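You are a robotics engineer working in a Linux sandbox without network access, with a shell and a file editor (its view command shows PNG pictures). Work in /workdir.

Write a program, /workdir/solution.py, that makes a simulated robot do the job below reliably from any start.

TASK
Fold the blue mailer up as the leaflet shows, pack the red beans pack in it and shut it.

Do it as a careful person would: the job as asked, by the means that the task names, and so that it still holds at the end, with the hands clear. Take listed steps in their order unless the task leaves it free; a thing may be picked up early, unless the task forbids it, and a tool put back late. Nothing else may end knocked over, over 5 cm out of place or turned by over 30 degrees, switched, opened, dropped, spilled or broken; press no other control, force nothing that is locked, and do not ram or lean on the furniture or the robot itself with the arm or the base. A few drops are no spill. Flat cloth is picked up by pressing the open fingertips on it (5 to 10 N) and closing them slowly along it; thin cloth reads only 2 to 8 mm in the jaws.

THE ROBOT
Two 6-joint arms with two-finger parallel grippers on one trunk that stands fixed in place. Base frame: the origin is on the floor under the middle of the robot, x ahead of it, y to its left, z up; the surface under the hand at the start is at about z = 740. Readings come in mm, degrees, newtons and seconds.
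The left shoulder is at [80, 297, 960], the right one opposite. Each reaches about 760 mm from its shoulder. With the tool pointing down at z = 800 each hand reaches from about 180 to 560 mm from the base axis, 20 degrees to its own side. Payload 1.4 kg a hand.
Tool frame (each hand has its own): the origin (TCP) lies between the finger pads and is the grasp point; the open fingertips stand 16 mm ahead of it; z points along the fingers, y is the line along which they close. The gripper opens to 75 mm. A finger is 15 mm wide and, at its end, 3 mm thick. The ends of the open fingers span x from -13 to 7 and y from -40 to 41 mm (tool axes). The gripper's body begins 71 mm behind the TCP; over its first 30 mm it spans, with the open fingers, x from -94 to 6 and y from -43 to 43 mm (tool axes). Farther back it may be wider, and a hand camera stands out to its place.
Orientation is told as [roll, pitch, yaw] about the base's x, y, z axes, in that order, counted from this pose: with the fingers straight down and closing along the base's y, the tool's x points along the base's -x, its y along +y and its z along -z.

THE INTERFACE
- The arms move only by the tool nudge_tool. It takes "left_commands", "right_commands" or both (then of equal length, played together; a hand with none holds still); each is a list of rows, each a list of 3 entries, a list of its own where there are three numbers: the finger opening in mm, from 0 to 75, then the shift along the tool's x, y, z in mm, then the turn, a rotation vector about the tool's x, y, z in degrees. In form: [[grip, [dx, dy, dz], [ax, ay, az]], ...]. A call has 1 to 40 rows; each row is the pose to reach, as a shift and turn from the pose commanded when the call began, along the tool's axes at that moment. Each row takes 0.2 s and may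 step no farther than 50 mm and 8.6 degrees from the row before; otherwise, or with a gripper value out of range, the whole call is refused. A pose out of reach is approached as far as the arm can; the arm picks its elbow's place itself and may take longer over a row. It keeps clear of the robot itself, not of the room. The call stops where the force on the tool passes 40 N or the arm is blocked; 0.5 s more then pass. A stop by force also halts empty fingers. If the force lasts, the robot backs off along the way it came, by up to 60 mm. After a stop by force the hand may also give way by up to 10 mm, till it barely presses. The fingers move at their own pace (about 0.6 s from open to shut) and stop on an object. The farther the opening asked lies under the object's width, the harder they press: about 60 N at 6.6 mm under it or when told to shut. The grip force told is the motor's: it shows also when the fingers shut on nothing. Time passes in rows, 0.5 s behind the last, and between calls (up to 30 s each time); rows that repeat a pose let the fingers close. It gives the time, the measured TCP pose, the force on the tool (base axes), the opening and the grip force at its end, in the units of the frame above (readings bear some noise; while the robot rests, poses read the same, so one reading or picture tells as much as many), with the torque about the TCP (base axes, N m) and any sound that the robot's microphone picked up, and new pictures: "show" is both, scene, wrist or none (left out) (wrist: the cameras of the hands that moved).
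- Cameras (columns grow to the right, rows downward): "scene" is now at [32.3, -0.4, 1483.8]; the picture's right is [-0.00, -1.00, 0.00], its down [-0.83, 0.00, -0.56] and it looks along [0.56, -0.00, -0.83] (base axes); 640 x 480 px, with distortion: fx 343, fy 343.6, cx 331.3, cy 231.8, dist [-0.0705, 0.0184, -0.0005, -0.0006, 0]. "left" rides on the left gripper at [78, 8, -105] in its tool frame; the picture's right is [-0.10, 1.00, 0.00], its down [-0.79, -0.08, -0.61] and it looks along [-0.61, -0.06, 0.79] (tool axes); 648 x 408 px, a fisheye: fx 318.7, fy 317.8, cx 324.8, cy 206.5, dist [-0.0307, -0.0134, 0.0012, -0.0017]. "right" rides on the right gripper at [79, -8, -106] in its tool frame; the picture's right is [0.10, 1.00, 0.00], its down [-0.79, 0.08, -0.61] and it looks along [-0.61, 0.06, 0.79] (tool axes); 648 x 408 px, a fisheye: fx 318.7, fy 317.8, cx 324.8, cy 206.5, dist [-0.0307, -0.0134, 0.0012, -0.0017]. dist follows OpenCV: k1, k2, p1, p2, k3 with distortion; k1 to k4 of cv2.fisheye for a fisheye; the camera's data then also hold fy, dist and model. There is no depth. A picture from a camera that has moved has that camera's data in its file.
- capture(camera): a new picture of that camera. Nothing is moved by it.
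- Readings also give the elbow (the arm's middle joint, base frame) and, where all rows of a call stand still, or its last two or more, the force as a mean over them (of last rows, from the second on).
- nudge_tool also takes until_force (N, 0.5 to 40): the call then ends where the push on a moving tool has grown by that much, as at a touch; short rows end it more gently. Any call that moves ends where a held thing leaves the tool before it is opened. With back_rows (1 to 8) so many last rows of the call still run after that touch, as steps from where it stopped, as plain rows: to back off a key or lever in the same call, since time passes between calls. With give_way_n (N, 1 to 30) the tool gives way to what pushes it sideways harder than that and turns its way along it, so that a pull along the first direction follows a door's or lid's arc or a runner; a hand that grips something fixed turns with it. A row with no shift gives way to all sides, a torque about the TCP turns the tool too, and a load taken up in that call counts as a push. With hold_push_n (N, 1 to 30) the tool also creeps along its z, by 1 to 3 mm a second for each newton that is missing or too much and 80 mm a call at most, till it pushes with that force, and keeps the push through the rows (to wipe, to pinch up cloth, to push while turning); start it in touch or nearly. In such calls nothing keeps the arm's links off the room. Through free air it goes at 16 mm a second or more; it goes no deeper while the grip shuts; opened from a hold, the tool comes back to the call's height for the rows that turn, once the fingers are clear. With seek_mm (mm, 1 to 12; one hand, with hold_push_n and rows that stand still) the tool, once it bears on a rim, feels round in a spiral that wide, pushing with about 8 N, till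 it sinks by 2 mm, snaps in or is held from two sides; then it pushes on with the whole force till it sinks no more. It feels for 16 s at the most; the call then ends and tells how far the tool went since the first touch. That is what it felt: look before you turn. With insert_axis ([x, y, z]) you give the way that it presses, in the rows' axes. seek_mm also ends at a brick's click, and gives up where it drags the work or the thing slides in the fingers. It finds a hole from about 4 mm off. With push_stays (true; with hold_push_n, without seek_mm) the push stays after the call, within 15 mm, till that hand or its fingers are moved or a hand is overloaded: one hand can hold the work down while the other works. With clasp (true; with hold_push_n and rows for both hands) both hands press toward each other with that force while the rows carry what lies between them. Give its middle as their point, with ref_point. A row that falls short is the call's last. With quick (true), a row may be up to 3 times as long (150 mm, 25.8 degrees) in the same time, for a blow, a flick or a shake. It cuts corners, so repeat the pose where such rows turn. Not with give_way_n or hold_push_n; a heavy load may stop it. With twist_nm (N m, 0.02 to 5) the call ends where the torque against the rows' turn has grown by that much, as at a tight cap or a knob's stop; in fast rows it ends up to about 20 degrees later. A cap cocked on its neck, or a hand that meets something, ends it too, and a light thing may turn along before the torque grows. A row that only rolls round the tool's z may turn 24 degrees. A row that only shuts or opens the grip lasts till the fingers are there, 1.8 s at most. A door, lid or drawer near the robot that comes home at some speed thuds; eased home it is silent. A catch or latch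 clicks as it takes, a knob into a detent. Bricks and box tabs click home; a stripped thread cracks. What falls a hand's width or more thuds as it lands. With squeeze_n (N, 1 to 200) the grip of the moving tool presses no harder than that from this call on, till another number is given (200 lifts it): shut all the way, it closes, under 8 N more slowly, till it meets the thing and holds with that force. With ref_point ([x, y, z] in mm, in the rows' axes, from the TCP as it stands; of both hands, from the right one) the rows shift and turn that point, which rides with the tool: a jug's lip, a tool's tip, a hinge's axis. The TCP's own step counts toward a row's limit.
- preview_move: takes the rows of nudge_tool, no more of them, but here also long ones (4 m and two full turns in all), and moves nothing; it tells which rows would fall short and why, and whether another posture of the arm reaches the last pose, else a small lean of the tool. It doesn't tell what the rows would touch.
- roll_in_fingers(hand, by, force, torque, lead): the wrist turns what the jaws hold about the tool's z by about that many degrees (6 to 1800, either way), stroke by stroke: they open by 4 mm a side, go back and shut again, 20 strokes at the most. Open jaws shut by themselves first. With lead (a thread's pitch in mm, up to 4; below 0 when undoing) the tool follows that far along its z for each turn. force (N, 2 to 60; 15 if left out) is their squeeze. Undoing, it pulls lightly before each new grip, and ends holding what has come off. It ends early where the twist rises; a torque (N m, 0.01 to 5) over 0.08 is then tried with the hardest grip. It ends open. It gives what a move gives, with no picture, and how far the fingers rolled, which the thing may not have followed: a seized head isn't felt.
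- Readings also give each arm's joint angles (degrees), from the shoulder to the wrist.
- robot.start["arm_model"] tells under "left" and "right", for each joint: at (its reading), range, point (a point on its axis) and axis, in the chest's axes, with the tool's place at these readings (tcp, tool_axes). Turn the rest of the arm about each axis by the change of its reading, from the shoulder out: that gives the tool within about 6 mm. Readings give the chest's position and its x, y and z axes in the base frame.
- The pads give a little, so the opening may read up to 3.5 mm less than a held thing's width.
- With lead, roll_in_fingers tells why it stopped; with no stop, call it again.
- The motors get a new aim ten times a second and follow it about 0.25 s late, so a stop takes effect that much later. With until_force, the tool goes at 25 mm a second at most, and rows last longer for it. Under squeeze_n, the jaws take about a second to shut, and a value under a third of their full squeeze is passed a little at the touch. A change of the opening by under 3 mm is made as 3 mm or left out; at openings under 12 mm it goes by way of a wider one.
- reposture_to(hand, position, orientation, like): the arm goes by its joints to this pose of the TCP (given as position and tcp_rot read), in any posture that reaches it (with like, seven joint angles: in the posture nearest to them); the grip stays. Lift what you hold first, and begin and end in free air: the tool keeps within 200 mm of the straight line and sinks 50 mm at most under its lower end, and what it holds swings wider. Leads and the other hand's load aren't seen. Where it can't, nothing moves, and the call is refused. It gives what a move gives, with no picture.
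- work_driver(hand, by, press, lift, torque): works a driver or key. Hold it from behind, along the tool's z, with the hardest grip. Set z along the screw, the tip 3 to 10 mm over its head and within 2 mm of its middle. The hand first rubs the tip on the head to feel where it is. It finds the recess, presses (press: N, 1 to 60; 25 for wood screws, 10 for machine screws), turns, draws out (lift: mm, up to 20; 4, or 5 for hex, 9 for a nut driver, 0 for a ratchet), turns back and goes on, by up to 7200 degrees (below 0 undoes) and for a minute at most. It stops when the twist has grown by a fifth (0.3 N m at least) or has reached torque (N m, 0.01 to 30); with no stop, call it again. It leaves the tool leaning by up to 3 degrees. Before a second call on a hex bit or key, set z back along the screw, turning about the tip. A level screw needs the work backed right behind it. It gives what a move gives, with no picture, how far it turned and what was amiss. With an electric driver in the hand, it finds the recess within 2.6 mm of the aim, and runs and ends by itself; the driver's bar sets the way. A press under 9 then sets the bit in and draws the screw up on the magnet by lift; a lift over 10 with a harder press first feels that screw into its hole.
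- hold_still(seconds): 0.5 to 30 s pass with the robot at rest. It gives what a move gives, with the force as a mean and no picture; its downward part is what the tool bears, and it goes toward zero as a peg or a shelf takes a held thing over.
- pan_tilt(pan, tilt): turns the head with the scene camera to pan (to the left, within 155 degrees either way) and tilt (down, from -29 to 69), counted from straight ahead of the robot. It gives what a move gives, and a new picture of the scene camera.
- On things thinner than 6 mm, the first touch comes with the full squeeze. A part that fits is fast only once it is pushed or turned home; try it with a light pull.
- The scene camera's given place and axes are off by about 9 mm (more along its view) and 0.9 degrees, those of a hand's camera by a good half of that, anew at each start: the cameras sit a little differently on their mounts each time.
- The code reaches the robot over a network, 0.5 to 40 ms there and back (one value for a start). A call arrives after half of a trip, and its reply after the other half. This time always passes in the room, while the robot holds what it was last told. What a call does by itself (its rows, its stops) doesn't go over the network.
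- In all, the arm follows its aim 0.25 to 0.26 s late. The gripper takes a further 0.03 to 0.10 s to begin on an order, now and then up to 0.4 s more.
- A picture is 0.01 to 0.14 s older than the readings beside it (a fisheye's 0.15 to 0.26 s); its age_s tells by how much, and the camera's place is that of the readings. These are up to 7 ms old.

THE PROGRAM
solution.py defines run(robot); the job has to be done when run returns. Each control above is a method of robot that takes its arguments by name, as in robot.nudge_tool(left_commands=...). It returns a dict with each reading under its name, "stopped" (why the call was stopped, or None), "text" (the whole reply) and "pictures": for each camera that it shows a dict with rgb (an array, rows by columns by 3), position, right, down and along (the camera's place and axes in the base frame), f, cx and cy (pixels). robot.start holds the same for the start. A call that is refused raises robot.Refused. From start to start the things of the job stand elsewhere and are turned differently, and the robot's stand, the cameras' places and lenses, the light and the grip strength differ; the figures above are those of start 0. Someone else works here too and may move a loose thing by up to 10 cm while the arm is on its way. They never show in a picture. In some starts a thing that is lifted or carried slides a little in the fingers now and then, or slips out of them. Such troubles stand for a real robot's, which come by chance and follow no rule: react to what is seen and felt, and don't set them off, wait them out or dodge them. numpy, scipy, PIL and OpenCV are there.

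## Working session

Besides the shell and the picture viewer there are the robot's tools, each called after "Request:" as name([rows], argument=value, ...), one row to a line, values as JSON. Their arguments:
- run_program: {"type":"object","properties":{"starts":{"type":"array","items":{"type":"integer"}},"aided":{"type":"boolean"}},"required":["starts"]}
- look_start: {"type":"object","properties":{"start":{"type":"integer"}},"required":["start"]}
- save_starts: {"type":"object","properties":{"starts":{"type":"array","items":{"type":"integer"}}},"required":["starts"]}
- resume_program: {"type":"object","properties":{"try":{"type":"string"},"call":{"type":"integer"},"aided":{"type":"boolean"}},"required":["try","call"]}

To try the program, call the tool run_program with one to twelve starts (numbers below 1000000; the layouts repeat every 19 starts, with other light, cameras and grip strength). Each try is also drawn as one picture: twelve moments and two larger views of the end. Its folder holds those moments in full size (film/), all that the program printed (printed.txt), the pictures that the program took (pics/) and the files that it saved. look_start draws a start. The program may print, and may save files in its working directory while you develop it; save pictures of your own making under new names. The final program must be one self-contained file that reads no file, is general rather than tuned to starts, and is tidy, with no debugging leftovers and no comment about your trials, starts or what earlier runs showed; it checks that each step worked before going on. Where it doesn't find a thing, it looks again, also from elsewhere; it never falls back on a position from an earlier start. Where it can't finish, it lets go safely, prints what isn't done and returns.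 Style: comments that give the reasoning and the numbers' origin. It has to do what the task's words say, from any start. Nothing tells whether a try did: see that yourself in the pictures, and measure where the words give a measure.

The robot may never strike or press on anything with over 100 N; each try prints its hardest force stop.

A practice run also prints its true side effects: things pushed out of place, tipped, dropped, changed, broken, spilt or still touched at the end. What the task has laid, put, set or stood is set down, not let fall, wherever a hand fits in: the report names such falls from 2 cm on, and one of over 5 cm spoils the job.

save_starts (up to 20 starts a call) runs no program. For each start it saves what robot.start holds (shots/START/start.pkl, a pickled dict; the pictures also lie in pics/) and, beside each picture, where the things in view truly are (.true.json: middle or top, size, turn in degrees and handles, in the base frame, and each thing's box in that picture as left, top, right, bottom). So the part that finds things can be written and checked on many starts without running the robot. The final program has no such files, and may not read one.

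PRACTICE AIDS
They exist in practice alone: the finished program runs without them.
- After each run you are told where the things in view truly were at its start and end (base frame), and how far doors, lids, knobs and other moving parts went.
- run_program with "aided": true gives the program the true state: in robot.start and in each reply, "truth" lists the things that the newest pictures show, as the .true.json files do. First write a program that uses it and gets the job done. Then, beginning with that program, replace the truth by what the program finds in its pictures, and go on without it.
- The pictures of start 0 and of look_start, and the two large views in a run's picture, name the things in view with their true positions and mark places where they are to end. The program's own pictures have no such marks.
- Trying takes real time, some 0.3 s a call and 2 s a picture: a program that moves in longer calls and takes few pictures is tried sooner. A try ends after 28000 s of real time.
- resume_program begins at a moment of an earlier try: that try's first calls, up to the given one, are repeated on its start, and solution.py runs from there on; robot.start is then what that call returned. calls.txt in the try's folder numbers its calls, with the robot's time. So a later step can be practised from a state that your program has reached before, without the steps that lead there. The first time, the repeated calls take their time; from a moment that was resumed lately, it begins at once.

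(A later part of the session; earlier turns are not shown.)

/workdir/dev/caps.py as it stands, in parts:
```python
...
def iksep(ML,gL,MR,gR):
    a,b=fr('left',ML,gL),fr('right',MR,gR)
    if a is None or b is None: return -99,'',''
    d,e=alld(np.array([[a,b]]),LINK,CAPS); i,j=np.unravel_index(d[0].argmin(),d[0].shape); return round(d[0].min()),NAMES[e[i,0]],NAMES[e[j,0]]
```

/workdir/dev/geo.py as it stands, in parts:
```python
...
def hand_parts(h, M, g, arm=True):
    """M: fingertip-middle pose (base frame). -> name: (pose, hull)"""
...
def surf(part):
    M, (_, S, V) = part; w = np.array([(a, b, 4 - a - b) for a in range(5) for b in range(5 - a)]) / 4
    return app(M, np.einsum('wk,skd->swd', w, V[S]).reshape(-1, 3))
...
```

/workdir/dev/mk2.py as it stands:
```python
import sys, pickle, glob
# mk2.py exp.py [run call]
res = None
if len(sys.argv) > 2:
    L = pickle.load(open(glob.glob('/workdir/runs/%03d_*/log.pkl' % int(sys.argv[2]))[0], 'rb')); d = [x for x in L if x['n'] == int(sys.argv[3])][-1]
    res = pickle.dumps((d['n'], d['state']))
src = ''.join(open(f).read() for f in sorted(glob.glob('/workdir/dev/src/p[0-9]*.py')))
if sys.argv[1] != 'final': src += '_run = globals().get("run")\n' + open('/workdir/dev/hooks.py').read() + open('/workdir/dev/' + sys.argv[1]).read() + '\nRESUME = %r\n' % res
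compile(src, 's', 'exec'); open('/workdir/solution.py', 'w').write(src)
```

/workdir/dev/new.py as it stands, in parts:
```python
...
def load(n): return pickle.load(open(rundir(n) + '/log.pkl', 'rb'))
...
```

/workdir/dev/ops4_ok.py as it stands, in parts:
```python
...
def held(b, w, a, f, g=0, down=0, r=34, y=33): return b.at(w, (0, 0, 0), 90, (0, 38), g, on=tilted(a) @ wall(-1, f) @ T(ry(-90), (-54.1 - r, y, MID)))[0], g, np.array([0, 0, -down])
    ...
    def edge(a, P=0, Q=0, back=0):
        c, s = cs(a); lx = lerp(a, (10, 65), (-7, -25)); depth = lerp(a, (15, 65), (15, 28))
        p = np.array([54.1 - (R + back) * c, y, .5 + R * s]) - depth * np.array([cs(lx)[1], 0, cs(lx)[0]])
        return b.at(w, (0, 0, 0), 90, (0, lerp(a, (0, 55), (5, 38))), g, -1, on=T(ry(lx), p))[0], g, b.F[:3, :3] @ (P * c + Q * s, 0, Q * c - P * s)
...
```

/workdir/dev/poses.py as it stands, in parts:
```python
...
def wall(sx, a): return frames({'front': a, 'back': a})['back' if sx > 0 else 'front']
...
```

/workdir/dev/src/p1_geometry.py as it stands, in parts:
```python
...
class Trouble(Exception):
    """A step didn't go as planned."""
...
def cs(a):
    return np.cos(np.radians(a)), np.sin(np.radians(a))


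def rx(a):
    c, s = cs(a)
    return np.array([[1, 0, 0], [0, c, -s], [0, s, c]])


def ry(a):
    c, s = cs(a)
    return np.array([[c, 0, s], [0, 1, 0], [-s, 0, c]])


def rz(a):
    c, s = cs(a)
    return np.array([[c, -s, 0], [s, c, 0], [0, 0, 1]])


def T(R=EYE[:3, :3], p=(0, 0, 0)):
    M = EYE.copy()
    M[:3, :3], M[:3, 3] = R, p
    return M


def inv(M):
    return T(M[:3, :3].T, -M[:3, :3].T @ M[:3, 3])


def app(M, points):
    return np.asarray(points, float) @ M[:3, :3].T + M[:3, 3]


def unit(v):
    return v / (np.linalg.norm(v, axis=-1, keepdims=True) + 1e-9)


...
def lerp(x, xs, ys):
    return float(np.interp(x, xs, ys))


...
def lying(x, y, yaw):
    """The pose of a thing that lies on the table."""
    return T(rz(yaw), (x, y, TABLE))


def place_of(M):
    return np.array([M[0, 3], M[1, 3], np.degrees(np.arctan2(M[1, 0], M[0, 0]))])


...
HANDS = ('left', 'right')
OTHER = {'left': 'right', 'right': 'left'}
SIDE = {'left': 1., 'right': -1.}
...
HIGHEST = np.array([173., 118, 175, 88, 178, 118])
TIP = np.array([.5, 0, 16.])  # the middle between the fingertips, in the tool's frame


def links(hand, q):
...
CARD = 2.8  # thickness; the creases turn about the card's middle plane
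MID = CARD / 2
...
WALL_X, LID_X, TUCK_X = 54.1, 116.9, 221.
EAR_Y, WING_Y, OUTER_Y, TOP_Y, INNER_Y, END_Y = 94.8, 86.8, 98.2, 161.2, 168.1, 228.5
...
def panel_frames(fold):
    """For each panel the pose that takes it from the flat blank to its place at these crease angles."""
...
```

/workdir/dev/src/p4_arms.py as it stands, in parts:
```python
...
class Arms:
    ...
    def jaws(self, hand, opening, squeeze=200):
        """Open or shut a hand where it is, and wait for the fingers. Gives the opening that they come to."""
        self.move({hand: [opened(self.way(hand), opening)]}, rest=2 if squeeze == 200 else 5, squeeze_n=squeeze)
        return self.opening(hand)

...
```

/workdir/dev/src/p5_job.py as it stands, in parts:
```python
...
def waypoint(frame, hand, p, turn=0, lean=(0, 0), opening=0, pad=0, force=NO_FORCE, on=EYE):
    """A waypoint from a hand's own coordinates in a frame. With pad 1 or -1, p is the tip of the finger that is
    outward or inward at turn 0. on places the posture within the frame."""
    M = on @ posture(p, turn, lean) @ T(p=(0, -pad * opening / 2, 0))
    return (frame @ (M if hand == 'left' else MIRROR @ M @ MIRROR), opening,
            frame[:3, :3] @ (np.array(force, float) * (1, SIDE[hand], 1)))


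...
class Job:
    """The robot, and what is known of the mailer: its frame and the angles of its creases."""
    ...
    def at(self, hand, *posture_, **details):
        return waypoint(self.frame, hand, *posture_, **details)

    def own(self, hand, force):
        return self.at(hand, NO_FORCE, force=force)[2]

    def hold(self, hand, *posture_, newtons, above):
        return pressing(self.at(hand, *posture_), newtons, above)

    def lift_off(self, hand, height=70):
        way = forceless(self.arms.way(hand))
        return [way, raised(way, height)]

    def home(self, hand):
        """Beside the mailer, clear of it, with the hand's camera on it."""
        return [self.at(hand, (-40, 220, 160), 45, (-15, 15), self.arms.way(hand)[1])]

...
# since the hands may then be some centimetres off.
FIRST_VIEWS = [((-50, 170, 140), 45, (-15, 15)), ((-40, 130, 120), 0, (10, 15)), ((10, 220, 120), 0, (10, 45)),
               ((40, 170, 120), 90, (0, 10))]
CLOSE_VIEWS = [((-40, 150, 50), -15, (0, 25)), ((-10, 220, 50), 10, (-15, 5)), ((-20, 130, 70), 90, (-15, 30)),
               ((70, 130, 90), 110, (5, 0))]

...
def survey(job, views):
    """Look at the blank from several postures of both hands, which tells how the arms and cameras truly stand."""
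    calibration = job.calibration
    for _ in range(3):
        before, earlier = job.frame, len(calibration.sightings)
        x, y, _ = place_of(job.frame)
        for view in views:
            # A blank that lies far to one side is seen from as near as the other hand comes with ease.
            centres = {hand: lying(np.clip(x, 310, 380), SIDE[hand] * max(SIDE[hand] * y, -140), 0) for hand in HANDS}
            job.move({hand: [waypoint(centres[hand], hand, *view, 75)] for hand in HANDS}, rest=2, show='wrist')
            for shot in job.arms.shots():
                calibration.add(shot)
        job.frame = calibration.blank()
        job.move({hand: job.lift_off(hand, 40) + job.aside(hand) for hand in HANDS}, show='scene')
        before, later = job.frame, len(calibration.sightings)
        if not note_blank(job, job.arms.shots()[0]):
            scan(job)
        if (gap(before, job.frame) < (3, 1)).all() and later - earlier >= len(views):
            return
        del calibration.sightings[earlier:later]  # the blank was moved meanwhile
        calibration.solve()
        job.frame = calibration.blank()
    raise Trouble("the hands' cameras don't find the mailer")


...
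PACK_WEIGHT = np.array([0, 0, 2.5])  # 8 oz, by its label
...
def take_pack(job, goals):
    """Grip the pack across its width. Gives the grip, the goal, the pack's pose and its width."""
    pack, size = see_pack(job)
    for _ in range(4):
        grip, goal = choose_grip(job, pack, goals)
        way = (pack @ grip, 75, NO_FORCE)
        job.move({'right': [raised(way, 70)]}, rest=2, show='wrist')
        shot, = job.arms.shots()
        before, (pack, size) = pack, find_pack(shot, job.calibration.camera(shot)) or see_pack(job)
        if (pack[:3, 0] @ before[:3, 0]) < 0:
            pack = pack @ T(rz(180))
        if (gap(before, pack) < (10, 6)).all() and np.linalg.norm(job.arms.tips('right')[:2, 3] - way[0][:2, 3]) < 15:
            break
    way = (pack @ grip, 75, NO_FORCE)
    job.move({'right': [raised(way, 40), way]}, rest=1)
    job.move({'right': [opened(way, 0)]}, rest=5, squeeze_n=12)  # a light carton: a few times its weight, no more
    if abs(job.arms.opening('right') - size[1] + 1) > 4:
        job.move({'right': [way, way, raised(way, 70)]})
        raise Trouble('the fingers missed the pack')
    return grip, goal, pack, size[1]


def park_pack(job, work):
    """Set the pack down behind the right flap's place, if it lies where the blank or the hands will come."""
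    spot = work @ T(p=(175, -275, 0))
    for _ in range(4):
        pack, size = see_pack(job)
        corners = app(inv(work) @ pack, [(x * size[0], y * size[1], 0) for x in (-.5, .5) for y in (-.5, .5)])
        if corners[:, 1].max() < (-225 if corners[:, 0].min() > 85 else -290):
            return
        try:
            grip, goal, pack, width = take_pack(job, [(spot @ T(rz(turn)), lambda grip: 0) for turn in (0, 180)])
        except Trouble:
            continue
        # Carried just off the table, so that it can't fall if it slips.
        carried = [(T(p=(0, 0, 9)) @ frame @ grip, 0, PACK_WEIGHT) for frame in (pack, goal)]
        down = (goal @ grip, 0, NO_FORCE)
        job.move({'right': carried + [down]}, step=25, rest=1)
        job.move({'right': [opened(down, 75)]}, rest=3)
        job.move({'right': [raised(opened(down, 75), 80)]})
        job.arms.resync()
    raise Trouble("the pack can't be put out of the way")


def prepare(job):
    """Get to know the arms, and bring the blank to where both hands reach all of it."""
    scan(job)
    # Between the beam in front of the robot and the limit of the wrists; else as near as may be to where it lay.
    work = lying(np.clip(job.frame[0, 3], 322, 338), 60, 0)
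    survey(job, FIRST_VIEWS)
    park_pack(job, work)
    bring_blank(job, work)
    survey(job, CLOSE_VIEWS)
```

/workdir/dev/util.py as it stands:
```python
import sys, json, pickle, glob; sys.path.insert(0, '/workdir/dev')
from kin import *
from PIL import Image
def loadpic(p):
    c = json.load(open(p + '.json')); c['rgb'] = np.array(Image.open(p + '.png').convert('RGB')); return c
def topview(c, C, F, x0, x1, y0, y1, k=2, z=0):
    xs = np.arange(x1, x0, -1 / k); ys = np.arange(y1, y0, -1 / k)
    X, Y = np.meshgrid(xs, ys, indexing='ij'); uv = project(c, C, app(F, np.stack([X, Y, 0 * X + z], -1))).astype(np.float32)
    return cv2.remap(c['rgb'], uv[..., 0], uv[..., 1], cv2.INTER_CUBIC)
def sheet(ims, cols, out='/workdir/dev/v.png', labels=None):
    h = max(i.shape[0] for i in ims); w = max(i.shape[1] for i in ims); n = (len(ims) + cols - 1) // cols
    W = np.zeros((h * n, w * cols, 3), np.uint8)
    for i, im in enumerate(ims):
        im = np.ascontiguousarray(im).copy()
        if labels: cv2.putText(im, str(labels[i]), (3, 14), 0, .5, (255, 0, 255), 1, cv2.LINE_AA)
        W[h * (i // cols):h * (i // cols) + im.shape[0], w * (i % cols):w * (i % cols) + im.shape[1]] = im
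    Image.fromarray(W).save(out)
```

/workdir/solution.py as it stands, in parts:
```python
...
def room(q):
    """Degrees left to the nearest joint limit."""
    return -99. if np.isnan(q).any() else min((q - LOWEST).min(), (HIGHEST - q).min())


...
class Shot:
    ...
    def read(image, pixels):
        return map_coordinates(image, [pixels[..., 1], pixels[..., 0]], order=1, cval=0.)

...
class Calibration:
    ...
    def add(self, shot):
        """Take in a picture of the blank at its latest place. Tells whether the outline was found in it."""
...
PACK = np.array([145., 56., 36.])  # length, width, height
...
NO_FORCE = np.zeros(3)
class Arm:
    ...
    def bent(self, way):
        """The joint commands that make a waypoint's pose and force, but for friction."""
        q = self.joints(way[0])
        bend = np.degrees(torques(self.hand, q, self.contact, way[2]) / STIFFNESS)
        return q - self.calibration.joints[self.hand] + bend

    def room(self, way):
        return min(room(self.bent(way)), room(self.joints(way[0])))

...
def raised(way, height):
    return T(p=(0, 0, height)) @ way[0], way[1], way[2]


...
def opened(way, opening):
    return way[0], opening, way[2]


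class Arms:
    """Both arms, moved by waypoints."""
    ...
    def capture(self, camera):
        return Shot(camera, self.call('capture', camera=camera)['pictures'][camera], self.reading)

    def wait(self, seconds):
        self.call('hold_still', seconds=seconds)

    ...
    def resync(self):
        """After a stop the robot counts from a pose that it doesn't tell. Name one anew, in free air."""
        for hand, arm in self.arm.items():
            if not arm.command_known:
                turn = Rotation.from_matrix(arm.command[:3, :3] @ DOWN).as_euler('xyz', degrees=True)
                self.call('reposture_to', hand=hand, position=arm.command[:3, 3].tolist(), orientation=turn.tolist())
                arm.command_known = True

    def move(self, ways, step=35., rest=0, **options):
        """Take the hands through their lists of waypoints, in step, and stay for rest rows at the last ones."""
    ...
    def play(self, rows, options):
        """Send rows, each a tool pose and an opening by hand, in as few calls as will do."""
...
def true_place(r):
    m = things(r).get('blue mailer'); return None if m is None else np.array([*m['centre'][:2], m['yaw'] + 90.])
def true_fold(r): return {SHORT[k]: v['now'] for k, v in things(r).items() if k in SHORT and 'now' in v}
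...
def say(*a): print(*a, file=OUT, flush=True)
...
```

```bash
cd /workdir/dev && cat > src/p6_walls.py <<'E'
# --------------------------------------------------------------------------------------------- the front and back walls
# A crease first resists with about 2 N m a metre, breaks at 15 to 20 degrees and then springs back to about 0.6 of
# the angle that it was held at. So every fold that is to stand upright is first bent to about 150 degrees and held.

FRONT, BACK = -1, 1


def by_wall(side, angle, up, y, out):
    """A point by the front or back wall at an angle: up along it from its crease, and out from it."""
    c, s = cs(angle)
    return np.array([side * (WALL_X + up * c + out * s), y, MID + up * s - out * c])


def wall_force(side, angle, newtons):
    c, s = cs(angle)
    return newtons * np.array([-side * s, 0, c])


def on_flap(x, crease, angle, reach, z=.5):
    """A point of a side flap that is turned by an angle about a crease at (y, z) = (crease, z)."""
    c, s = cs(angle)
    return np.array([x, crease + reach * c, z + reach * s])


def flap_force(angle, along, across):
    """A force on such a flap: along it toward the crease, and across it in the way that it turns."""
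    c, s = cs(angle)
    return np.array([0, -along * c - across * s, across * c - along * s])


def slant(angle):
    """The direction that leans outward from upright by an angle."""
    return np.array([0, *cs(angle)[::-1]])


def pinch(job, hand, squeeze):
    """Shut the fingers on a panel, and make sure that it is between them."""
    width = job.arms.jaws(hand, 0, squeeze)
    if not 1 < width < CARD + 3:
        raise Trouble('the fingers missed the card')


def settle(job, hand, most):
    """Push harder or less till the fingertips are at their waypoint."""
    for _ in range(4):
        pose, opening, force = job.arms.way(hand)
        lag = job.arms.lag(hand) @ unit(force)
        if abs(lag) < 1.5:
            return
        job.move({hand: [(pose, opening, unit(force) * np.clip(np.linalg.norm(force) + .4 * lag, .3, most))]}, rest=1)


def curl(job, hand, x, lean, top):
    """Lift the end of a flat side flap: a fingertip presses against its cut edge and takes it up by friction.
    The tip leans so that its lower corner leads, else it rides over the edge."""
    def way(p, force=NO_FORCE, angle=0):
        return job.at(hand, p, lerp(angle, (15, 40), (8, 0)), (lerp(angle, (15, 40), (7, lean)), 11 - .3 * angle),
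                      28, 1, force)

    def end(angle, out=0):
        return on_flap(x, 164, angle, END_Y - 164 + out)

    job.move({hand: [way((x, END_Y + 8, 90)), way((x, END_Y + 8, 30))]})
    job.move({hand: [way((x, END_Y + 7, 8)), way(end(0, 6), (0, 0, -1))]
              + [way(end(0), force) for force in ((0, -1, -3), (0, -6, -5), (0, -6, -1))]
              + [way(end(a), flap_force(a, 6, min(a / 6, 2.5)), a) for a in (2, 5, 10, 15, 20, *range(28, top + 1, 8))]},
             step=8)
    job.move({hand: [way(end(top - 12), flap_force(top - 12, 3.6, 0), top - 12), way(end(top / 2 + 4, 4), angle=20),
                     way(end(top / 2 - 3, 12))]})


def tilted(angle):
    """The floor's pose when it is turned up about the back wall's crease."""
    return inv(panel_frames({'back': angle})['back'])


def tilt_floor(job):
    """No finger gets under the front wall as it lies. So stand the end of the left flap up as a handle, and turn the
    floor up by it while the back wall is held down; the crease then keeps the front edge off the table."""
    def pusher(angle):
        lean = lerp(angle, (50, 90), (15, 0))
        p = on_flap(0, 164 + angle / 64, angle, 64.5, MID) - lerp(angle, (25, 90), (15, 26)) * slant(lean)
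        return job.at('left', p, 0, (lerp(angle, (25, 90), (4, -18)), lean), lerp(angle, (60, 90), (40, 24)), 1,
                      flap_force(angle, lerp(angle, (25, 50, 90), (1.5, 2.5, 0)), lerp(angle, (25, 50), (0, 1.5))))

    def handle(angle, effort=1.):
        force = effort * min(angle / 15, 1) * tilted(angle)[:3, :3] @ (1, 0, 2)
        return job.at('left', (0, 164, 40), 0, (-18, 0), force=force, on=tilted(angle))

    job.move({'left': [job.at('left', (0, END_Y + 8, 90), 8, (6, 8), 28, 1)],
              'right': job.hold('right', (72, 25, 5), 70, (10, 35), newtons=25, above=60)})
    curl(job, 'left', -4, 0, 52)
    job.move({'left': [job.at('left', (0, 233, 7), 0, (4, 15), 40, 1), *map(pusher, range(20, 91, 7)),
                       opened(handle(0), 24)]})
    pinch(job, 'left', 35)
    job.move({'left': [handle(a) for a in (5, 10, 15, 22, 29, 35)]}, rest=3)
    job.move({'left': [handle(25, .5), handle(17, 0)]})
    job.arms.jaws('left', 50)
    job.move({'left': [raised(job.arms.way('left'), 45)]})


def on_front(job, floor, angle, opening=0, down=0, up=34, y=33):
    """The left hand's fingers about the front wall, with the floor tilted by an angle."""
    panel = tilted(floor) @ panel_frames({'front': angle})['front']
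    return job.at('left', NO_FORCE, 90, (0, 38), opening, force=(0, 0, -down),
                  on=panel @ T(ry(-90), (-WALL_X - up, y, MID)))


def fold_front(job):
    """Get a finger under the lifted front edge, raise it till the wall can be pinched, and fold it over while the
    floor is laid down again."""
    def under_edge(angle, along=0, across=0, out=0):
        (c, s), lean, length = cs(angle), lerp(angle, (10, 65), (-7, -25)), WALL_X + 116.7
        p = (WALL_X - (length + out) * c, 33, .5 + length * s) - lerp(angle, (15, 65), (15, 28)) * ry(lean)[:, 2]
        return job.at('left', NO_FORCE, 90, (0, lerp(angle, (0, 55), (5, 38))), 40, -1,
                      (along * c + across * s, 0, across * c - along * s), T(ry(lean), p))

    job.move({'left': [job.at('left', (-70, 150, 135), 45, (-5, 10), 40, -1), raised(under_edge(10, out=10), 85),
                       under_edge(10, out=10)]})
    job.move({'left': [under_edge(a, lerp(a, (12, 22, 40, 65), (0, 3.5, 2, 0)), lerp(a, (15, 30), (0, 2)))
                       for a in (10, 16, 22, 30, 37, 44, 51, 58, 65)]})
    job.move({'left': [on_front(job, 65, 0)]}, squeeze_n=45)
    pinch(job, 'left', 45)
    job.move({'right': job.lift_off('right') + job.home('right')})
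    job.move({'left': [on_front(job, floor, angle, 0, min(angle / 10, 3)) for floor, angle in
                       ((58, 10), (50, 22), (40, 35), (30, 50), (20, 65), (10, 80), (0, 90))]})
    job.move({'left': [on_front(job, 0, angle, 0, 6) for angle in (100, 110, 120, 130)]})
    job.move({'left': [on_front(job, 0, angle, 0, 6) for angle in (115, 100, 87, 75)]})


def back_pusher(job, angle, effort=1.):
    """The right hand behind the lid. It slides toward the wall as that goes over, or the lid's crease would yield."""
    p = by_wall(BACK, angle, lerp(angle, (95, 125, 145), (190, 130, 84)), 55, lerp(angle, (40, 90, 130), (20, 10, 4)))
    return job.at('right', p, 0, (lerp(angle, (60, 120), (-25, 0)), lerp(angle, (80, 130), (62, 45))),
                  force=wall_force(BACK, angle, effort * lerp(angle, (22, 35, 100, 130, 150), (0, 1.2, 1.2, 2, 3.5))))


def front_pusher(job, angle, effort=1.):
    return job.at('right', by_wall(FRONT, angle, 50, 45, lerp(angle, (60, 90, 150), (9, 4, 2.5))), 90, (-14, 12),
                  force=wall_force(FRONT, angle, effort * lerp(angle, (65, 95, 135, 150), (0, 3, 3.5, 5.5))))


def under_lid(job):
    """The right hand goes under the lid, which stands off the table while the left one holds the floor down."""
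    job.move({'right': [job.at('right', (212, 185, 110), 0, (-25, 50)), job.at('right', (232, 115, 40), 0, (-25, 62)),
                        job.at('right', (232, 55, 40), 0, (-25, 62)), back_pusher(job, 24)]})
    job.move({'left': [on_front(job, 0, 75)]})
    job.arms.jaws('left', 36)
    job.move({'left': [on_front(job, 0, 75, 36, up=90), job.at('left', (-30, 130, 100), 45, (0, 30), 10)]})


def hold_flap(job):
    job.move({'left': job.hold('left', (15, 152, 5), 0, (0, 30), newtons=25, above=70)})


def overbend_back(job):
    job.move({'right': [back_pusher(job, angle) for angle in (*range(25, 136, 10), 143, 150)]})
    settle(job, 'right', 8)
    job.arms.wait(11)  # the crease creeps for about so long
    job.move({'right': [back_pusher(job, angle, lerp(angle, (90, 150), (0, 1))) for angle in range(140, 69, -11)]
              + [job.at('right', (110, 170, 190), 0, (-20, 55)), job.at('right', (-20, 215, 170), 45, (-10, 25))]})


def overbend_front(job):
    job.move({'right': [job.at('right', (-85, 110, 120), 90, (-14, 12)), raised(front_pusher(job, 55), 45),
                        front_pusher(job, 55)]})
    job.move({'right': [front_pusher(job, angle) for angle in (68, 80, 92, 104, 116, 128, 138, 148)]})
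    settle(job, 'right', 10)
    job.arms.wait(11)
    job.move({'right': [front_pusher(job, angle, lerp(angle, (90, 150), (0, 1))) for angle in range(135, 69, -13)]
              + [raised(front_pusher(job, 70, 0), 45), job.at('right', (-70, 130, 130), 70, (-14, 12))]})


def shift(job, target):
    """Draw the mailer to a place by its front wall."""
    job.move({'left': [on_front(job, 0, 87, 36, up=100, y=20), on_front(job, 0, 87, 36, y=20)]})
    pinch(job, 'left', 35)
    job.frame = target
    job.move({'left': [on_front(job, 0, 87, down=1, y=20)]}, step=20, rest=1)
    job.arms.jaws('left', 36)
    job.move({'left': [on_front(job, 0, 87, 36, up=100, y=20)]})


E
cat > src/p7_sides.py <<'E'
# --------------------------------------------------------------------------------------------- the ears and the sides

def by_ear(side, angle, reach, out, z):
    """A point beside an ear of an upright wall, and the direction that folds it in."""
    c, s = cs(angle)
    normal = np.array([side * c, s, 0])
    return np.array([side * WALL_X, EAR_Y, z]) + reach * np.array([-side * s, c, 0]) + out * normal, -normal


def path_at(table, angle):
    """The row of a table (first column: an angle) for an angle, interpolated."""
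    return [lerp(angle, np.array(table)[:, 0], column) for column in np.array(table).T[1:]]


# How a fingertip takes an ear round. It climbs while the ear swings to the middle and comes down again beyond it,
# which keeps the wall upright; else the ear's lower edge would jam on the flap.
#             angle reach out   z  turn    lean   force
EAR_PATH = {
    BACK: [(-20, 36, 7, 18, -15, -2, 45, 0), (20, 36, 7, 20, -15, -12, 45, 2.6), (55, 38, 7, 26, -5, -27, 43, 1.4),
           (75, 42, 7, 30, 45, -33, 38, 1), (95, 38, 6, 32, 90, -24, 36, .9), (125, 34, 5, 24, 90, -21, 34, .8),
           (160, 34, 3, 14, 90, -23, 31, .8)],
    FRONT: [(-20, 41, 4, 14, 90, -18, 16, 0), (0, 41, 4, 14, 90, -18, 16, 0), (15, 42, 6, 16, 90, -18, 22, 2.2),
            (30, 42, 9, 23, 90, -15, 31, 1.5), (45, 41, 9, 29, 90, -12, 37, 1), (60, 39, 9, 34, 90, -8, 40, 1),
            (90, 35, 8, 38, 90, -3, 40, .8), (120, 33, 10, 28, 90, 0, 36, .8), (140, 32, 9, 21, 90, 3, 36, .8),
            (162, 30, 7, 14, 90, 5, 36, .8)]}


def ear_pusher(job, hand, side, angle, effort=1., highest=99):
    reach, out, z, turn, *lean, newtons = path_at(EAR_PATH[side], angle)
    p, inward = by_ear(side, angle, reach, out, min(z, highest))
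    return job.at(hand, p, turn, lean, force=effort * newtons * inward)


def hold_floor(job, hand, spot):
    """Press on the floor between the walls. Each spot keeps this hand clear of the other's work."""
    p, turn, lean = {'wide': ((0, 62, 5), 90, (-6, 31)), 'narrow': ((-23, 48, 5), 0, (-16, 6)),
                     'middle': ((2, 28, 5), 90, (-9, 31))}[spot]
    return job.hold(hand, p, turn, lean, newtons=25, above=85)


def fold_back_ear(job, hand):
    job.move({hand: [job.at(hand, (20, 190, 110), 10, (-5, 35)), job.at(hand, (78, 180, 70), -15, (-2, 45)),
                     job.at(hand, (78, 150, 35), -15, (-2, 45))]
              + [ear_pusher(job, hand, BACK, a) for a in (-20, -5, 10, 25, 40, 55, 65, 75, 85, 95, 110, 125, 140, 160)]})
    job.arms.wait(3)
    job.move({hand: [ear_pusher(job, hand, BACK, a, effort, 16) for a, effort in ((140, .6), (125, .3), (110, 0), (95, 0))]
              + [job.at(hand, (18, 130, 25), 90, (-18, 36)), job.at(hand, (-15, 150, 70), 90, (-10, 28))]})


def fold_front_ear(job, hand):
    job.move({hand: [raised(ear_pusher(job, hand, FRONT, -20), 54)]
              + [ear_pusher(job, hand, FRONT, a) for a in (-20, 0, 8, 15, 22, 30, 45, 60, 75, 90, 105, 120, 140, 152, 162)]})
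    job.arms.wait(4)
    job.move({hand: [ear_pusher(job, hand, FRONT, a, effort, 16) for a, effort in ((140, .6), (120, .3), (100, 0), (80, 0))]
              + [job.at(hand, (-20, 140, 90), 90, (-5, 30))]})


def right_back_wall(job, hand):
    """Folding an ear drags its wall open a little; a touch brings it back upright."""
    def way(angle, newtons):
        return job.at(hand, by_wall(BACK, angle, 115, 78, 7), 0, (6, 45), force=wall_force(BACK, angle, newtons))

    job.move({hand: [job.at(hand, (60, 215, 130), 0, (0, 40)), job.at(hand, (125, 170, 110), 0, (2, 45)),
                     way(62, 0), way(72, 0), way(82, .6), way(92, 1.2)]}, rest=2)
    job.move({hand: [way(85, .5), way(75, 0), way(62, 0), job.at(hand, (120, 175, 110), 0, (2, 45)),
                     job.at(hand, (20, 200, 120), 20, (0, 35))]})


def right_front_wall(job, hand):
    def way(angle, newtons):
        return job.at(hand, by_wall(FRONT, angle, 50, 80, 5), 90, (-8, 30), force=wall_force(FRONT, angle, newtons))

    above = job.at(hand, (-75, 120, 100), 90, (-8, 28))
    job.move({hand: [above, way(62, 0), way(78, 0), way(85, 1), way(93, 2)]}, rest=2)
    job.move({hand: [way(85, .5), way(75, 0), way(62, 0), above, job.at(hand, (-40, 200, 110), 30, (-8, 25))]})


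def roll_flap(job, hand, start):
    """Roll the curled end of a flap right over onto the rest, so that it keeps a hook of about 100 degrees.
    While the end rises the finger overhangs it and presses it toward its crease, or the flap's root would yield."""
    def way(angle, effort=1.):
        lean, z = lerp(angle, (15, 45, 75, 105, 135), (28, 14, 2, 2, 24)), MID + angle / 60
        if angle < 106:
            p = on_flap(-20, 170, angle, 61.5, z) - lerp(angle, (10, 20, 45, 105), (11, 15, 14, 21)) * slant(lean - 18)
        else:
            p = on_flap(-20, 167, angle, lerp(angle, (105, 150), (41, 44)), z) - flap_force(angle, 0, 3.5)
        force = flap_force(angle, lerp(angle, (10, 20, 45, 75, 105, 130), (0, 3, 3, 2, 1, 0)),
                           lerp(angle, (10, 25, 75, 120, 165, 178), (0, 2.5, 2.8, 2, 1.5, 6)))
        return job.at(hand, p, 0, (lerp(angle, (25, 90), (-5, -17)), lean), force=effort * force)

    beside = (T(p=job.own(hand, (0, 12, 0))) @ way(start - 2)[0], 0, NO_FORCE)
    job.move({hand: [raised(beside, 60 if start > 30 else 20)]}, rest=2)
    job.move({hand: [beside] + [way(a) for a in (12, 20, 27, 36, 46, 56, 66, 76, 90, 105) if a >= start]})
    job.move({hand: [way(a) for a in (120, 135, 150, 165, 178)]}, rest=12)
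    job.move({hand: [way(165, .8), way(145, .5), way(125, .2), way(110, 0), job.at(hand, (-15, 175, 55), 0, (-12, 15)),
                     job.at(hand, (-10, 195, 80), 0, (-5, 20)), job.at(hand, (-10, 210, 110), 0, (-5, 25))]})


def stand_flap(job, hand):
    """Stand the hooked flap up: lift its nose by friction, get a pad under it and push it upright."""
    def nose(angle, force, out=0, z=0):
        return job.at(hand, on_flap(-34, OUTER_Y, angle, 70.5 + out, z + .5), -8,
                      (lerp(angle, (5, 30), (-9, -17)), lerp(angle, (5, 35), (16, 26))),
                      lerp(angle, (2, 28), (40, 66)), 1, force)

    def lift(angle):
        return flap_force(angle, 6, lerp(angle, (0, 18, 35), (0, 3.3, 2)))

    def under(angle, out=0):
        lean = lerp(angle, (45, 88), (45, 25))
        if angle < 45:
            p = on_flap(-16, OUTER_Y, angle, 70.5 + out) - 12 * slant(lean)
        else:
            p = on_flap(-16, OUTER_Y, angle, lerp(angle, (45, 88), (58, 53)), MID) - flap_force(angle, 0, MID)
        force = flap_force(angle, lerp(angle, (10, 20, 45), (0, .7, 0)), lerp(angle, (10, 20), (0, 1.3)))
        return job.at(hand, NO_FORCE, 0, (-19, 0), lerp(angle, (10, 25), (70, 73)), 1, force, T(rx(-lean), p))

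    job.move({hand: [nose(0, NO_FORCE, 31, 80), nose(0, NO_FORCE, 19, 45), nose(0, NO_FORCE, 11, 20)]})
    job.move({hand: [nose(0, NO_FORCE, 9, 7), nose(0, (0, 0, -1), 7, .9)]
              + [nose(0, force, 0, .9) for force in ((0, -1, -3), (0, -6, -4), (0, -6, -1))]
              + [nose(a, lift(a)) for a in (2, 5, 10, 15, 20, 27, 34)]}, step=9, rest=2)
    job.move({hand: [nose(25, lift(25) / 2), nose(16, NO_FORCE, 3), nose(12, NO_FORCE, 12), under(11, 12)]})
    job.move({hand: [under(a) for a in (11, 18, 26, 35, 45, 55, 66, 77, 88)]})


def astride_side(job, hand, inner, outer, force, x=20, lean=-41):
    """The jaws over a side wall, with the tips of the inner and the outer finger at these (y, z)."""
    (y, z), (dy, dz) = np.add(inner, outer) / 2, np.subtract(outer, inner)
    return job.at(hand, NO_FORCE, 0, (lean, 0), np.hypot(dy, dz), 0, force,
                  T(rx(np.degrees(np.arctan2(dz, dy))), (x, y, z)))


def lock_flap(job, hand):
    """Close the jaws round the hooked flap, which takes its end down inside the ears, and press its ridge with the
    palm till both tabs click into the floor's slots. The hand leans far back, so that the palm reaches the ridge."""
    def way(z, opening, newtons):
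        return job.at(hand, (20, EAR_Y, z), 0, (-41, 0), opening, 0, (.2 * newtons, 0, -newtons))

    job.move({hand: [astride_side(job, hand, (54, 80), (100, 55), (0, -1, 0), -16, -19),
                     astride_side(job, hand, (54, 82), (100, 54), (1, -1, 0), -4, -33),
                     astride_side(job, hand, (54, 82), (100, 54), (1, -1, 0))]}, rest=1)
    job.move({hand: [astride_side(job, hand, *row) for row in (
        ((56, 62), (100, 46), (0, -.5, -.5)), ((60, 50), (100, 39), (0, 0, -1)), ((66, 38), (100, 32), (0, 0, -1.5)),
        ((72, 27), (100, 25), (0, -.5, -1.5)))]}, step=7, rest=1)
    arms = job.arms
    arms.clicks, arms.arm[hand].contact = 0, PALM
    # The tabs meet the slots when the wall is as thick as its three layers and their play.
    for opening in (9.3, 8.3, 10.2):
        job.move({hand: [way(21, opening, 1)]}, rest=5, squeeze_n=40)
        for newtons in (16, 22, 28, 33):
            if arms.clicks < 2:
                job.move({hand: [way(12, opening, newtons)]}, rest=2)
        job.move({hand: [way(16, opening, 0)]})
        if arms.clicks >= 2:
            break
    arms.jaws(hand, 26)
    arms.arm[hand].contact = TIP
    job.move({hand: [way(30, 30, 0), job.at(hand, (5, 95, 80), 0, (-35, 0), 30),
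                     job.at(hand, (-20, 160, 120), 10, (-25, 10), 30)]})


E
cat > src/p8_lid.py <<'E'
# ------------------------------------------------------------------------------------------------------------- the lid

def on_lid(job, hand, opening, out=0, down=0):
    """The fingers about the upright lid, reaching in over its upper edge."""
    return job.at(hand, (WALL_X + MID, 42, 150) + out * slant(45), 90, (0, 45), opening, 0, (0, 0, -down))


#            angle reach out  z   turn    lean   force
WING_PATH = [(-20, 38, 7, 112, -15, -2, 50, 0), (20, 38, 7, 112, -15, -12, 50, 4), (55, 40, 7, 114, -5, -27, 48, 2.6),
             (75, 42, 7, 116, 45, -33, 46, 2), (95, 42, 6, 118, 90, -24, 48, 1.8), (125, 40, 5, 118, 90, -21, 50, 1.8),
             (160, 40, 3, 118, 90, -23, 50, 1.8)]


def fold_wing(job, hand):
    """One hand holds the lid while the other takes a wing round and holds it bent."""
    def way(angle, effort=1.):
        reach, out, z, turn, *lean, newtons = path_at(WING_PATH, angle)
        p, inward = by_ear(BACK, angle, reach, out, z)
        return job.at(hand, p + (MID, WING_Y - EAR_Y, 0), turn, lean, force=effort * newtons * inward)

    holder = OTHER[hand]
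    job.move({holder: [on_lid(job, holder, 40, 110), on_lid(job, holder, 40)],
              hand: [job.at(hand, (70, 215, 150), 0, (-2, 45)), way(-25)]})
    pinch(job, holder, 45)
    job.move({holder: [on_lid(job, holder, 0, down=8)]})
    job.move({hand: [way(a) for a in (-5, 10, 25, 40, 55, 65, 75, 85, 95, 110, 125, 140, 152)]})
    job.arms.wait(5)
    job.move({hand: [way(135, .6), way(115, .3), way(95, 0), way(80, 0)]})
    job.move({holder: [on_lid(job, holder, 0)]})
    job.arms.jaws(holder, 40)
    job.move({holder: [on_lid(job, holder, 40, 110), job.at(holder, (20, 200, 220), 60, (-10, 30), 40)],
              hand: [job.at(hand, (10, 180, 160), 70, (-10, 35)), job.at(hand, (20, 210, 200), 60, (-10, 30))]})


def lid_frames(lid, tuck=0):
    frames = panel_frames({'back': 90, 'lid': lid, 'tuck': tuck})
    return frames['lid'], frames['tuck']


def hold_ridge(job):
    """The left hand presses on the left side wall, clear of the lid and its wing."""
    return ([job.at('left', (0, 170, 140), 10, (-15, 40))]
            + job.hold('left', (0, 96.5, 67), 0, (-15, 48), newtons=14, above=35))


def fold_tuck(job):
    """Pinch the tuck flap and turn it down, taking the lid back a little so that the wrist can follow."""
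    def way(lid, tuck, opening=0, down=0, up=27, y=30):
        return job.at('right', NO_FORCE, 90, (0, 40), opening, force=(0, 0, -down),
                      on=lid_frames(lid, tuck)[1] @ T(ry(90), (TUCK_X + up, y, MID)))

    job.move({'right': [way(-1, 0, 40, up=90, y=85), way(-1, 0, 40)], 'left': hold_ridge(job)})
    pinch(job, 'right', 50)
    job.move({'right': [way(*angles, down=3) for angles in
                        ((0, 0), (0, 12), (0, 25), (0, 45), (-6, 65), (-14, 82), (-22, 97))]})
    job.arms.wait(8)
    job.move({'right': [way(-14, 82, down=3), way(-6, 65, down=1), way(0, 52)]})
    job.arms.jaws('right', 30)
    job.move({'right': [way(0, 52, 30, up=75, y=70)]})


def astride_lid(job, far, near, force=NO_FORCE):
    """The right hand's jaws with their tips at these points in the mailer's middle plane."""
    dx, _, dz = np.subtract(far, near)
    return job.at('right', NO_FORCE, 90, (0, 25), np.hypot(dx, dz), 0, force,
                  T(ry(np.degrees(np.arctan2(-dz, dx))), np.add(far, near) / 2))


def shut_lid(job):
    """With one finger on the lid and one on the tuck flap, bend the flap past square and bring the lid down, so that
    the flap enters behind the front wall. Then press the lid home."""
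    def corner(lid, tuck, on_tuck, on_top, off=0):
        top, flap = lid_frames(lid, tuck)
        force = flap[:3, 2] * lerp(tuck, (55, 75), (0, 2.8)) + top[:3, 2] * lerp(lid, (5, 20, 40, 70), (0, 3, 2, 2.5))
        return astride_lid(job, app(top, (TUCK_X - on_top, 0, -1 - off)), app(flap, (TUCK_X + on_tuck, 0, -1 - off)), force)

    def press(lid, newtons):
        far = app(lid_frames(lid)[0], (TUCK_X - 26, 0, -1))
        return astride_lid(job, far, far - 52 * ry(-lerp(lid, (68, 85), (18, 0)))[:, 0], (0, 0, -newtons))

    job.move({'right': [astride_lid(job, (62, 0, 225), (15, 0, 225)), corner(0, 50, 42, -32, 4)]})
    job.move({'right': [corner(*row) for row in ((3, 60, 42, -22), (5, 75, 41, -10), (6, 92, 39, 3), (8, 112, 36, 12))]})
    job.move({'right': [corner(*row) for row in ((20, 113, 34, 16), (32, 113, 33, 20), (44, 113, 32, 24))]})
    job.move({'right': [corner(*row) for row in ((54, 113, 31, 26), (62, 112, 30, 26), (68, 108, 29, 26))]})
    job.move({'right': [press(68, 2)]}, rest=2)
    job.move({'right': [press(76, 3), press(84, 4), press(90, 5)]}, rest=1)
    job.move({'right': [press(91, 14)]}, rest=3)
    job.arms.wait(10)
    job.move({'right': [press(91, 0), raised(press(90, 0), 60)]})


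E
python3 - <<'E'
s=open('src/p1_geometry.py').read()
s=s.replace("TIP = np.array([.5, 0, 16.])  # the middle between the fingertips, in the tool's frame\n","TIP = np.array([.5, 0, 16.])  # the middle between the fingertips, in the tool's frame\nPALM = np.array([6, 0, -64.])  # the edge of the gripper's body between the fingers\n")
open('src/p1_geometry.py','w').write(s)
s=open('src/p5_job.py').read()
s=s.replace("""            # A blank that lies far to one side is seen from as near as the other hand comes with ease.
            centres = {hand: lying(np.clip(x, 310, 380), SIDE[hand] * max(SIDE[hand] * y, -140), 0) for hand in HANDS}
            job.move({hand: [waypoint(centres[hand], hand, *view, 75)] for hand in HANDS}, rest=2, show='wrist')
""","""            # A blank that lies far out is seen from as near as the hands come with ease.
            centres = {hand: lying(np.clip(x, 310, 360), s * np.clip(s * y, -140, 90), 0) for hand, s in SIDE.items()}
            job.move({hand: [waypoint(centres[hand], hand, *view)] for hand in HANDS}, rest=2, show='wrist')
""")
s=s.replace("""FIRST_VIEWS = [((-50, 170, 140), 45, (-15, 15)), ((-40, 130, 120), 0, (10, 15)), ((10, 220, 120), 0, (10, 45)),
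               ((40, 170, 120), 90, (0, 10))]
CLOSE_VIEWS = [((-40, 150, 50), -15, (0, 25)), ((-10, 220, 50), 10, (-15, 5)), ((-20, 130, 70), 90, (-15, 30)),
               ((70, 130, 90), 110, (5, 0))]""","""FIRST_VIEWS = [((-50, 170, 140), 45, (-15, 15), 75), ((-40, 130, 120), 0, (10, 15), 75),
               ((10, 220, 120), 0, (10, 45), 75), ((40, 170, 120), 90, (0, 10), 75)]
CLOSE_VIEWS = [((-40, 150, 50), -15, (0, 25), 75), ((-10, 220, 50), 10, (-15, 5), 50),
               ((-20, 130, 70), 90, (-15, 30), 25), ((70, 130, 90), 110, (5, 0), 25)]""")
s=s.replace("""    job.move({'right': [opened(way, 0)]}, rest=5, squeeze_n=12)  # a light carton: a few times its weight, no more
    if abs(job.arms.opening('right') - size[1] + 1) > 4:
        job.move({'right': [way, way, raised(way, 70)]})
""","""    if abs(job.arms.jaws('right', 0, 12) - size[1] + 1) > 4:  # a light carton: a few times its weight, no more
        job.arms.jaws('right', 75)
        job.move({'right': [raised(way, 70)]})
""")
s=s.replace("""        job.move({'right': [opened(down, 75)]}, rest=3)
""","""        job.arms.jaws('right', 75)
""")
s=s.replace('''        return [self.at(hand, (-40, 220, 160), 45, (-15, 15), self.arms.way(hand)[1])]''','''        return [self.at(hand, (-40, 220, 160), 45, (-15, 15))]''')
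s=s.replace('''def prepare(job):''','''def load_pack(job):
    """Carry the pack over the side wall and set it down on the mailer's floor."""
    def walls(grip):  # the gripper's body has to stay clear of the lid and of the side walls
        return -abs(np.degrees(np.arcsin(grip[0, 2]))) / 4

    middle = job.frame @ T(p=(-3, 0, CARD))
    grip, goal, pack, width = take_pack(job, [(middle @ T(rz(turn)), walls) for turn in (90, -90)])

    def over(frame, height, x=0, y=0):
        return T(p=job.frame[:3, :3] @ (x, y, height)) @ frame @ grip, 0, PACK_WEIGHT

    job.move({'right': [over(pack, 10), over(pack, 84), over(goal, 86, -22, -110), over(goal, 82, -5)]})
    down = goal @ grip
    job.move({'right': [over(goal, 32), over(goal, 4), (down, 0, -PACK_WEIGHT / 2)]}, step=20, rest=1)
    job.arms.jaws('right', width + 8)
    job.move({'right': [(over(goal, z, x)[0], width + 8, NO_FORCE) for z, x in ((42, 0), (82, -7))]})


def prepare(job):''')
open('src/p5_job.py','w').write(s)
E
cat > x2.py <<'E'
def go_home(job):
    job.move({h: job.lift_off(h, 85 if job.arms.way(h)[2].any() else 0) + job.home(h) for h in HANDS}, rest=2, show='both'); job.arms.resync() if 0 else None
def look(job, home=True):
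    if home: go_home(job)
    else: job.arms.capture('left'); job.arms.capture('scene')
    job.frame = job.D @ lying(*true_place(job.arms.reading)); job.fold.update(true_fold(job.arms.reading)); say('LOOK', place_of(job.frame)); job.arms.resync() if home else None
def begin(job):
    prepare(job); job.D = job.frame @ inv(lying(*true_place(job.arms.reading))); say('frame', place_of(job.frame), 'true', true_place(job.arms.reading), 'sightings', len(job.calibration.sightings)); go_home(job)
def walls(job):
    tilt_floor(job); fold_front(job); under_lid(job); look(job, False); hold_flap(job); overbend_back(job); overbend_front(job); look(job)
def moved(job): shift(job, lying(390, 55, 0)); look(job)
def ears(job, hand):
    job.move({OTHER[hand]: hold_floor(job, OTHER[hand], 'wide' if hand == 'left' else 'narrow')}); fold_back_ear(job, hand); fold_front_ear(job, hand); look(job)
def roll(job, hand):
    job.move({OTHER[hand]: hold_floor(job, OTHER[hand], 'middle')})
    if hand == 'right': curl(job, hand, -6, -3, 44)
    roll_flap(job, hand, 36 if hand == 'left' else 12)
    if hand == 'left': right_back_wall(job, hand); right_front_wall(job, hand)
    look(job)
def side(job, hand):
    job.move({OTHER[hand]: hold_floor(job, OTHER[hand], 'middle')}); stand_flap(job, hand); lock_flap(job, hand); look(job)
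def pack(job): load_pack(job); look(job)
def wing(job, hand): fold_wing(job, hand); look(job)
def tuck(job): fold_tuck(job); look(job)
def shut(job): job.move({'left': hold_ridge(job), 'right': [job.at('right', (0, 120, 230), 80, (0, 25), 45)]}); shut_lid(job); look(job)
STEPS = [(begin,), (walls,), (moved,), (ears, 'left'), (ears, 'right'), (roll, 'left'), (side, 'left'), (roll, 'right'), (side, 'right'), (pack,), (wing, 'right'), (wing, 'left'), (tuck,), (shut,)]
def work(robot):
    job = Job(robot)
    for i in range(getattr(job, 'stage', -1) + 1, len(STEPS)):
        job.stage = i; say('==', STEPS[i][0].__name__, *STEPS[i][1:]); STEPS[i][0](job, *STEPS[i][1:])
E
python3 mk2.py x2.py; grep -n "def pinch" -A6 ../solution.py | head; python3 - <<'E'
import pickle,glob
for n in (38,54,61):
    L=pickle.load(open(glob.glob('/workdir/runs/%03d_*/log.pkl'%n)[0],'rb'))
    print(n,[(d['tag'],round(d['left_opening'],1),round(d['right_opening'],1)) for d in L if d['tag'] in('tilt','pinch','shift','tuck','hold lid left','hold lid right')])
E
```

```text
1000:def pinch(job, hand, squeeze):
1001-    """Shut the fingers on a panel, and make sure that it is between them."""
1002-    width = job.arms.jaws(hand, 0, squeeze)
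1003-    if not 1 < width < CARD + 3:
1004-        raise Trouble('the fingers missed the card')
1005-
1006-
38 [('tilt', 2.1, 0.0), ('tilt', 2.3, 0.0), ('tilt', 2.3, 0.0), ('tilt', 50.4, 0.0), ('tilt', 50.2, 0.0), ('pinch', 2.3, 0.0), ('pinch', 2.3, 0.0)]
54 [('shift', 36.5, 0.0), ('shift', 2.3, 0.0), ('shift', 2.3, 0.0), ('shift', 36.3, 0.0), ('shift', 36.3, 0.0), ('shift', 36.3, 0.0)]
61 [('hold lid right', 39.9, 15.6), ('hold lid right', 2.1, 0.0), ('hold lid right', 2.1, 0.0), ('hold lid left', 0.0, 40.1), ('hold lid left', 0.0, 2.1), ('hold lid left', 0.0, 2.1), ('tuck', 0.0, 40.1), ('tuck', 0.0, 2.1)]
```

```bash
cd /workdir/dev && cat > dry2.py <<'E'
# dry run of solution.py: reach, other arm, beam, table.  dry2.py x y yaw "code"
import geo, sys, numpy as np, pickle, os
from caps import iksep
os.chdir('/tmp'); ns = {}; exec(open('/workdir/solution.py').read(), ns); globals().update({k: v for k, v in ns.items() if not k.startswith('__')})
class Fake:
    clock = 0; Refused = KeyError
    start = pickle.load(open('/workdir/shots/18/start.pkl', 'rb'))
def call(self, name, **kw):
    Fake.clock += .5 + kw.get('seconds', 0) + .2 * len(kw.get('left_commands', kw.get('right_commands', []))); self.clicks += 1
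    self.reading = {**self.reading, 'text': '', 'stopped': None, 'pictures': {}}; return self.reading
Arms.call = call; Arms.lag = lambda s, h: np.zeros(3); Arms.opening = lambda s, h: 2.3; Arms.tips = lambda s, h: s.way(h)[0]; ns['RESUME'] = None
rec = []; _step = Arm.step_to
def step(self, way):
    c = _step(self, way); self.now = (c, way[1]); f = sys._getframe(1)
    while f.f_code.co_name in ('move', '<listcomp>', '<dictcomp>', 'jaws', 'pinch', 'settle'): f = f.f_back
    o = job.arms.arm[OTHER[self.hand]]; rec.append((f.f_code.co_name, self.hand, way, c, getattr(o, 'now', (o.command, 75)), self.room(way), job.frame, dict(job.fold))); return c
Arm.step_to = step
job = Job(Fake()); job.frame = lying(*map(float, sys.argv[1:4]))
ns['look'] = lambda job, home=True: home and ns['go_home'](job)
ns['see_pack'] = lambda job: (lying(500, -215, 0), PACK)
for h in HANDS: a = job.arms.arm[h]; a.way = job.home(h)[0]; a.command = a.way[0] @ T(p=-TIP)
ns['job'] = job
try: exec(sys.argv[4], ns)
except Trouble as e: import traceback; print(traceback.format_exc()[-700:])
print('sim %.0f' % Fake.clock); groups = []
for r in rec:
    if not groups or groups[-1][0][0] != r[0]: groups.append([])
    groups[-1].append(r)
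for G in groups:
  for h in HANDS:
    rs = [r for r in G if r[1] == h]
    if not rs: continue
    sep = [iksep(r[3], r[2][1], *r[4])[0] if h == 'left' else iksep(*r[4], r[3], r[2][1])[0] for r in rs]; beam = []; tab = []
    for r in rs:
        S = np.vstack([geo.surf(p) for p in geo.hand_parts(h, r[3] @ T(p=TIP), r[2][1]).values()]); beam.append(min(np.max([S[:, 0] - 150, 787 - S[:, 2], S[:, 2] - 850], 0).min(), np.maximum(np.hypot(S[:, 0] - 60, S[:, 1] - 300 * SIDE[h]) - 58, S[:, 2] - 1010).min()))
        tab.append(min(app(p[0], p[1][2])[:, 2].min() for k, p in geo.hand_parts(h, r[2][0], r[2][1]).items() if k[:3] != 'tip') - 740)
    J = [r[5] for r in rs]; bad = min(J) < 5 or min(sep) < 22 or min(beam) < 20 or min(tab) < 5
    if bad or len(sys.argv) > 5: print('%s %s n%d J%.0f@%d other %.0f@%d beam %.0f@%d table %.0f@%d' % (G[0][0], h[0], len(rs), *[v for a in (J, sep, beam, tab) for v in (min(a), np.argmin(a))]))
E
python3 dry2.py 330 60 0 "
for s in STEPS[1:]:
    if s[0] is not pack: s[0](job,*s[1:])
    if s[0] is moved: job.frame=lying(378,55,0)
"; for xy in "310 -140" "360 90" "310 90" "360 -140"; do python3 dry2.py 330 60 0 "
x,y=map(float,'$xy'.split())
for v in FIRST_VIEWS+CLOSE_VIEWS: print(int(job.arms.arm['left'].room(waypoint(lying(x,y,0),'left',*v))),end=' ')
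"; done
```

```text
sim 405
fold_front l n53 J14@52 other 55@13 beam 16@16 table 34@42
overbend_front r n31 J47@0 other 148@27 beam 18@11 table 50@19
52 35 42 34 49 49 44 15 sim 0
42 27 6 33 50 42 29 26 sim 0
33 31 11 36 38 30 18 28 sim 0
52 29 41 28 61 60 52 1 sim 0
```

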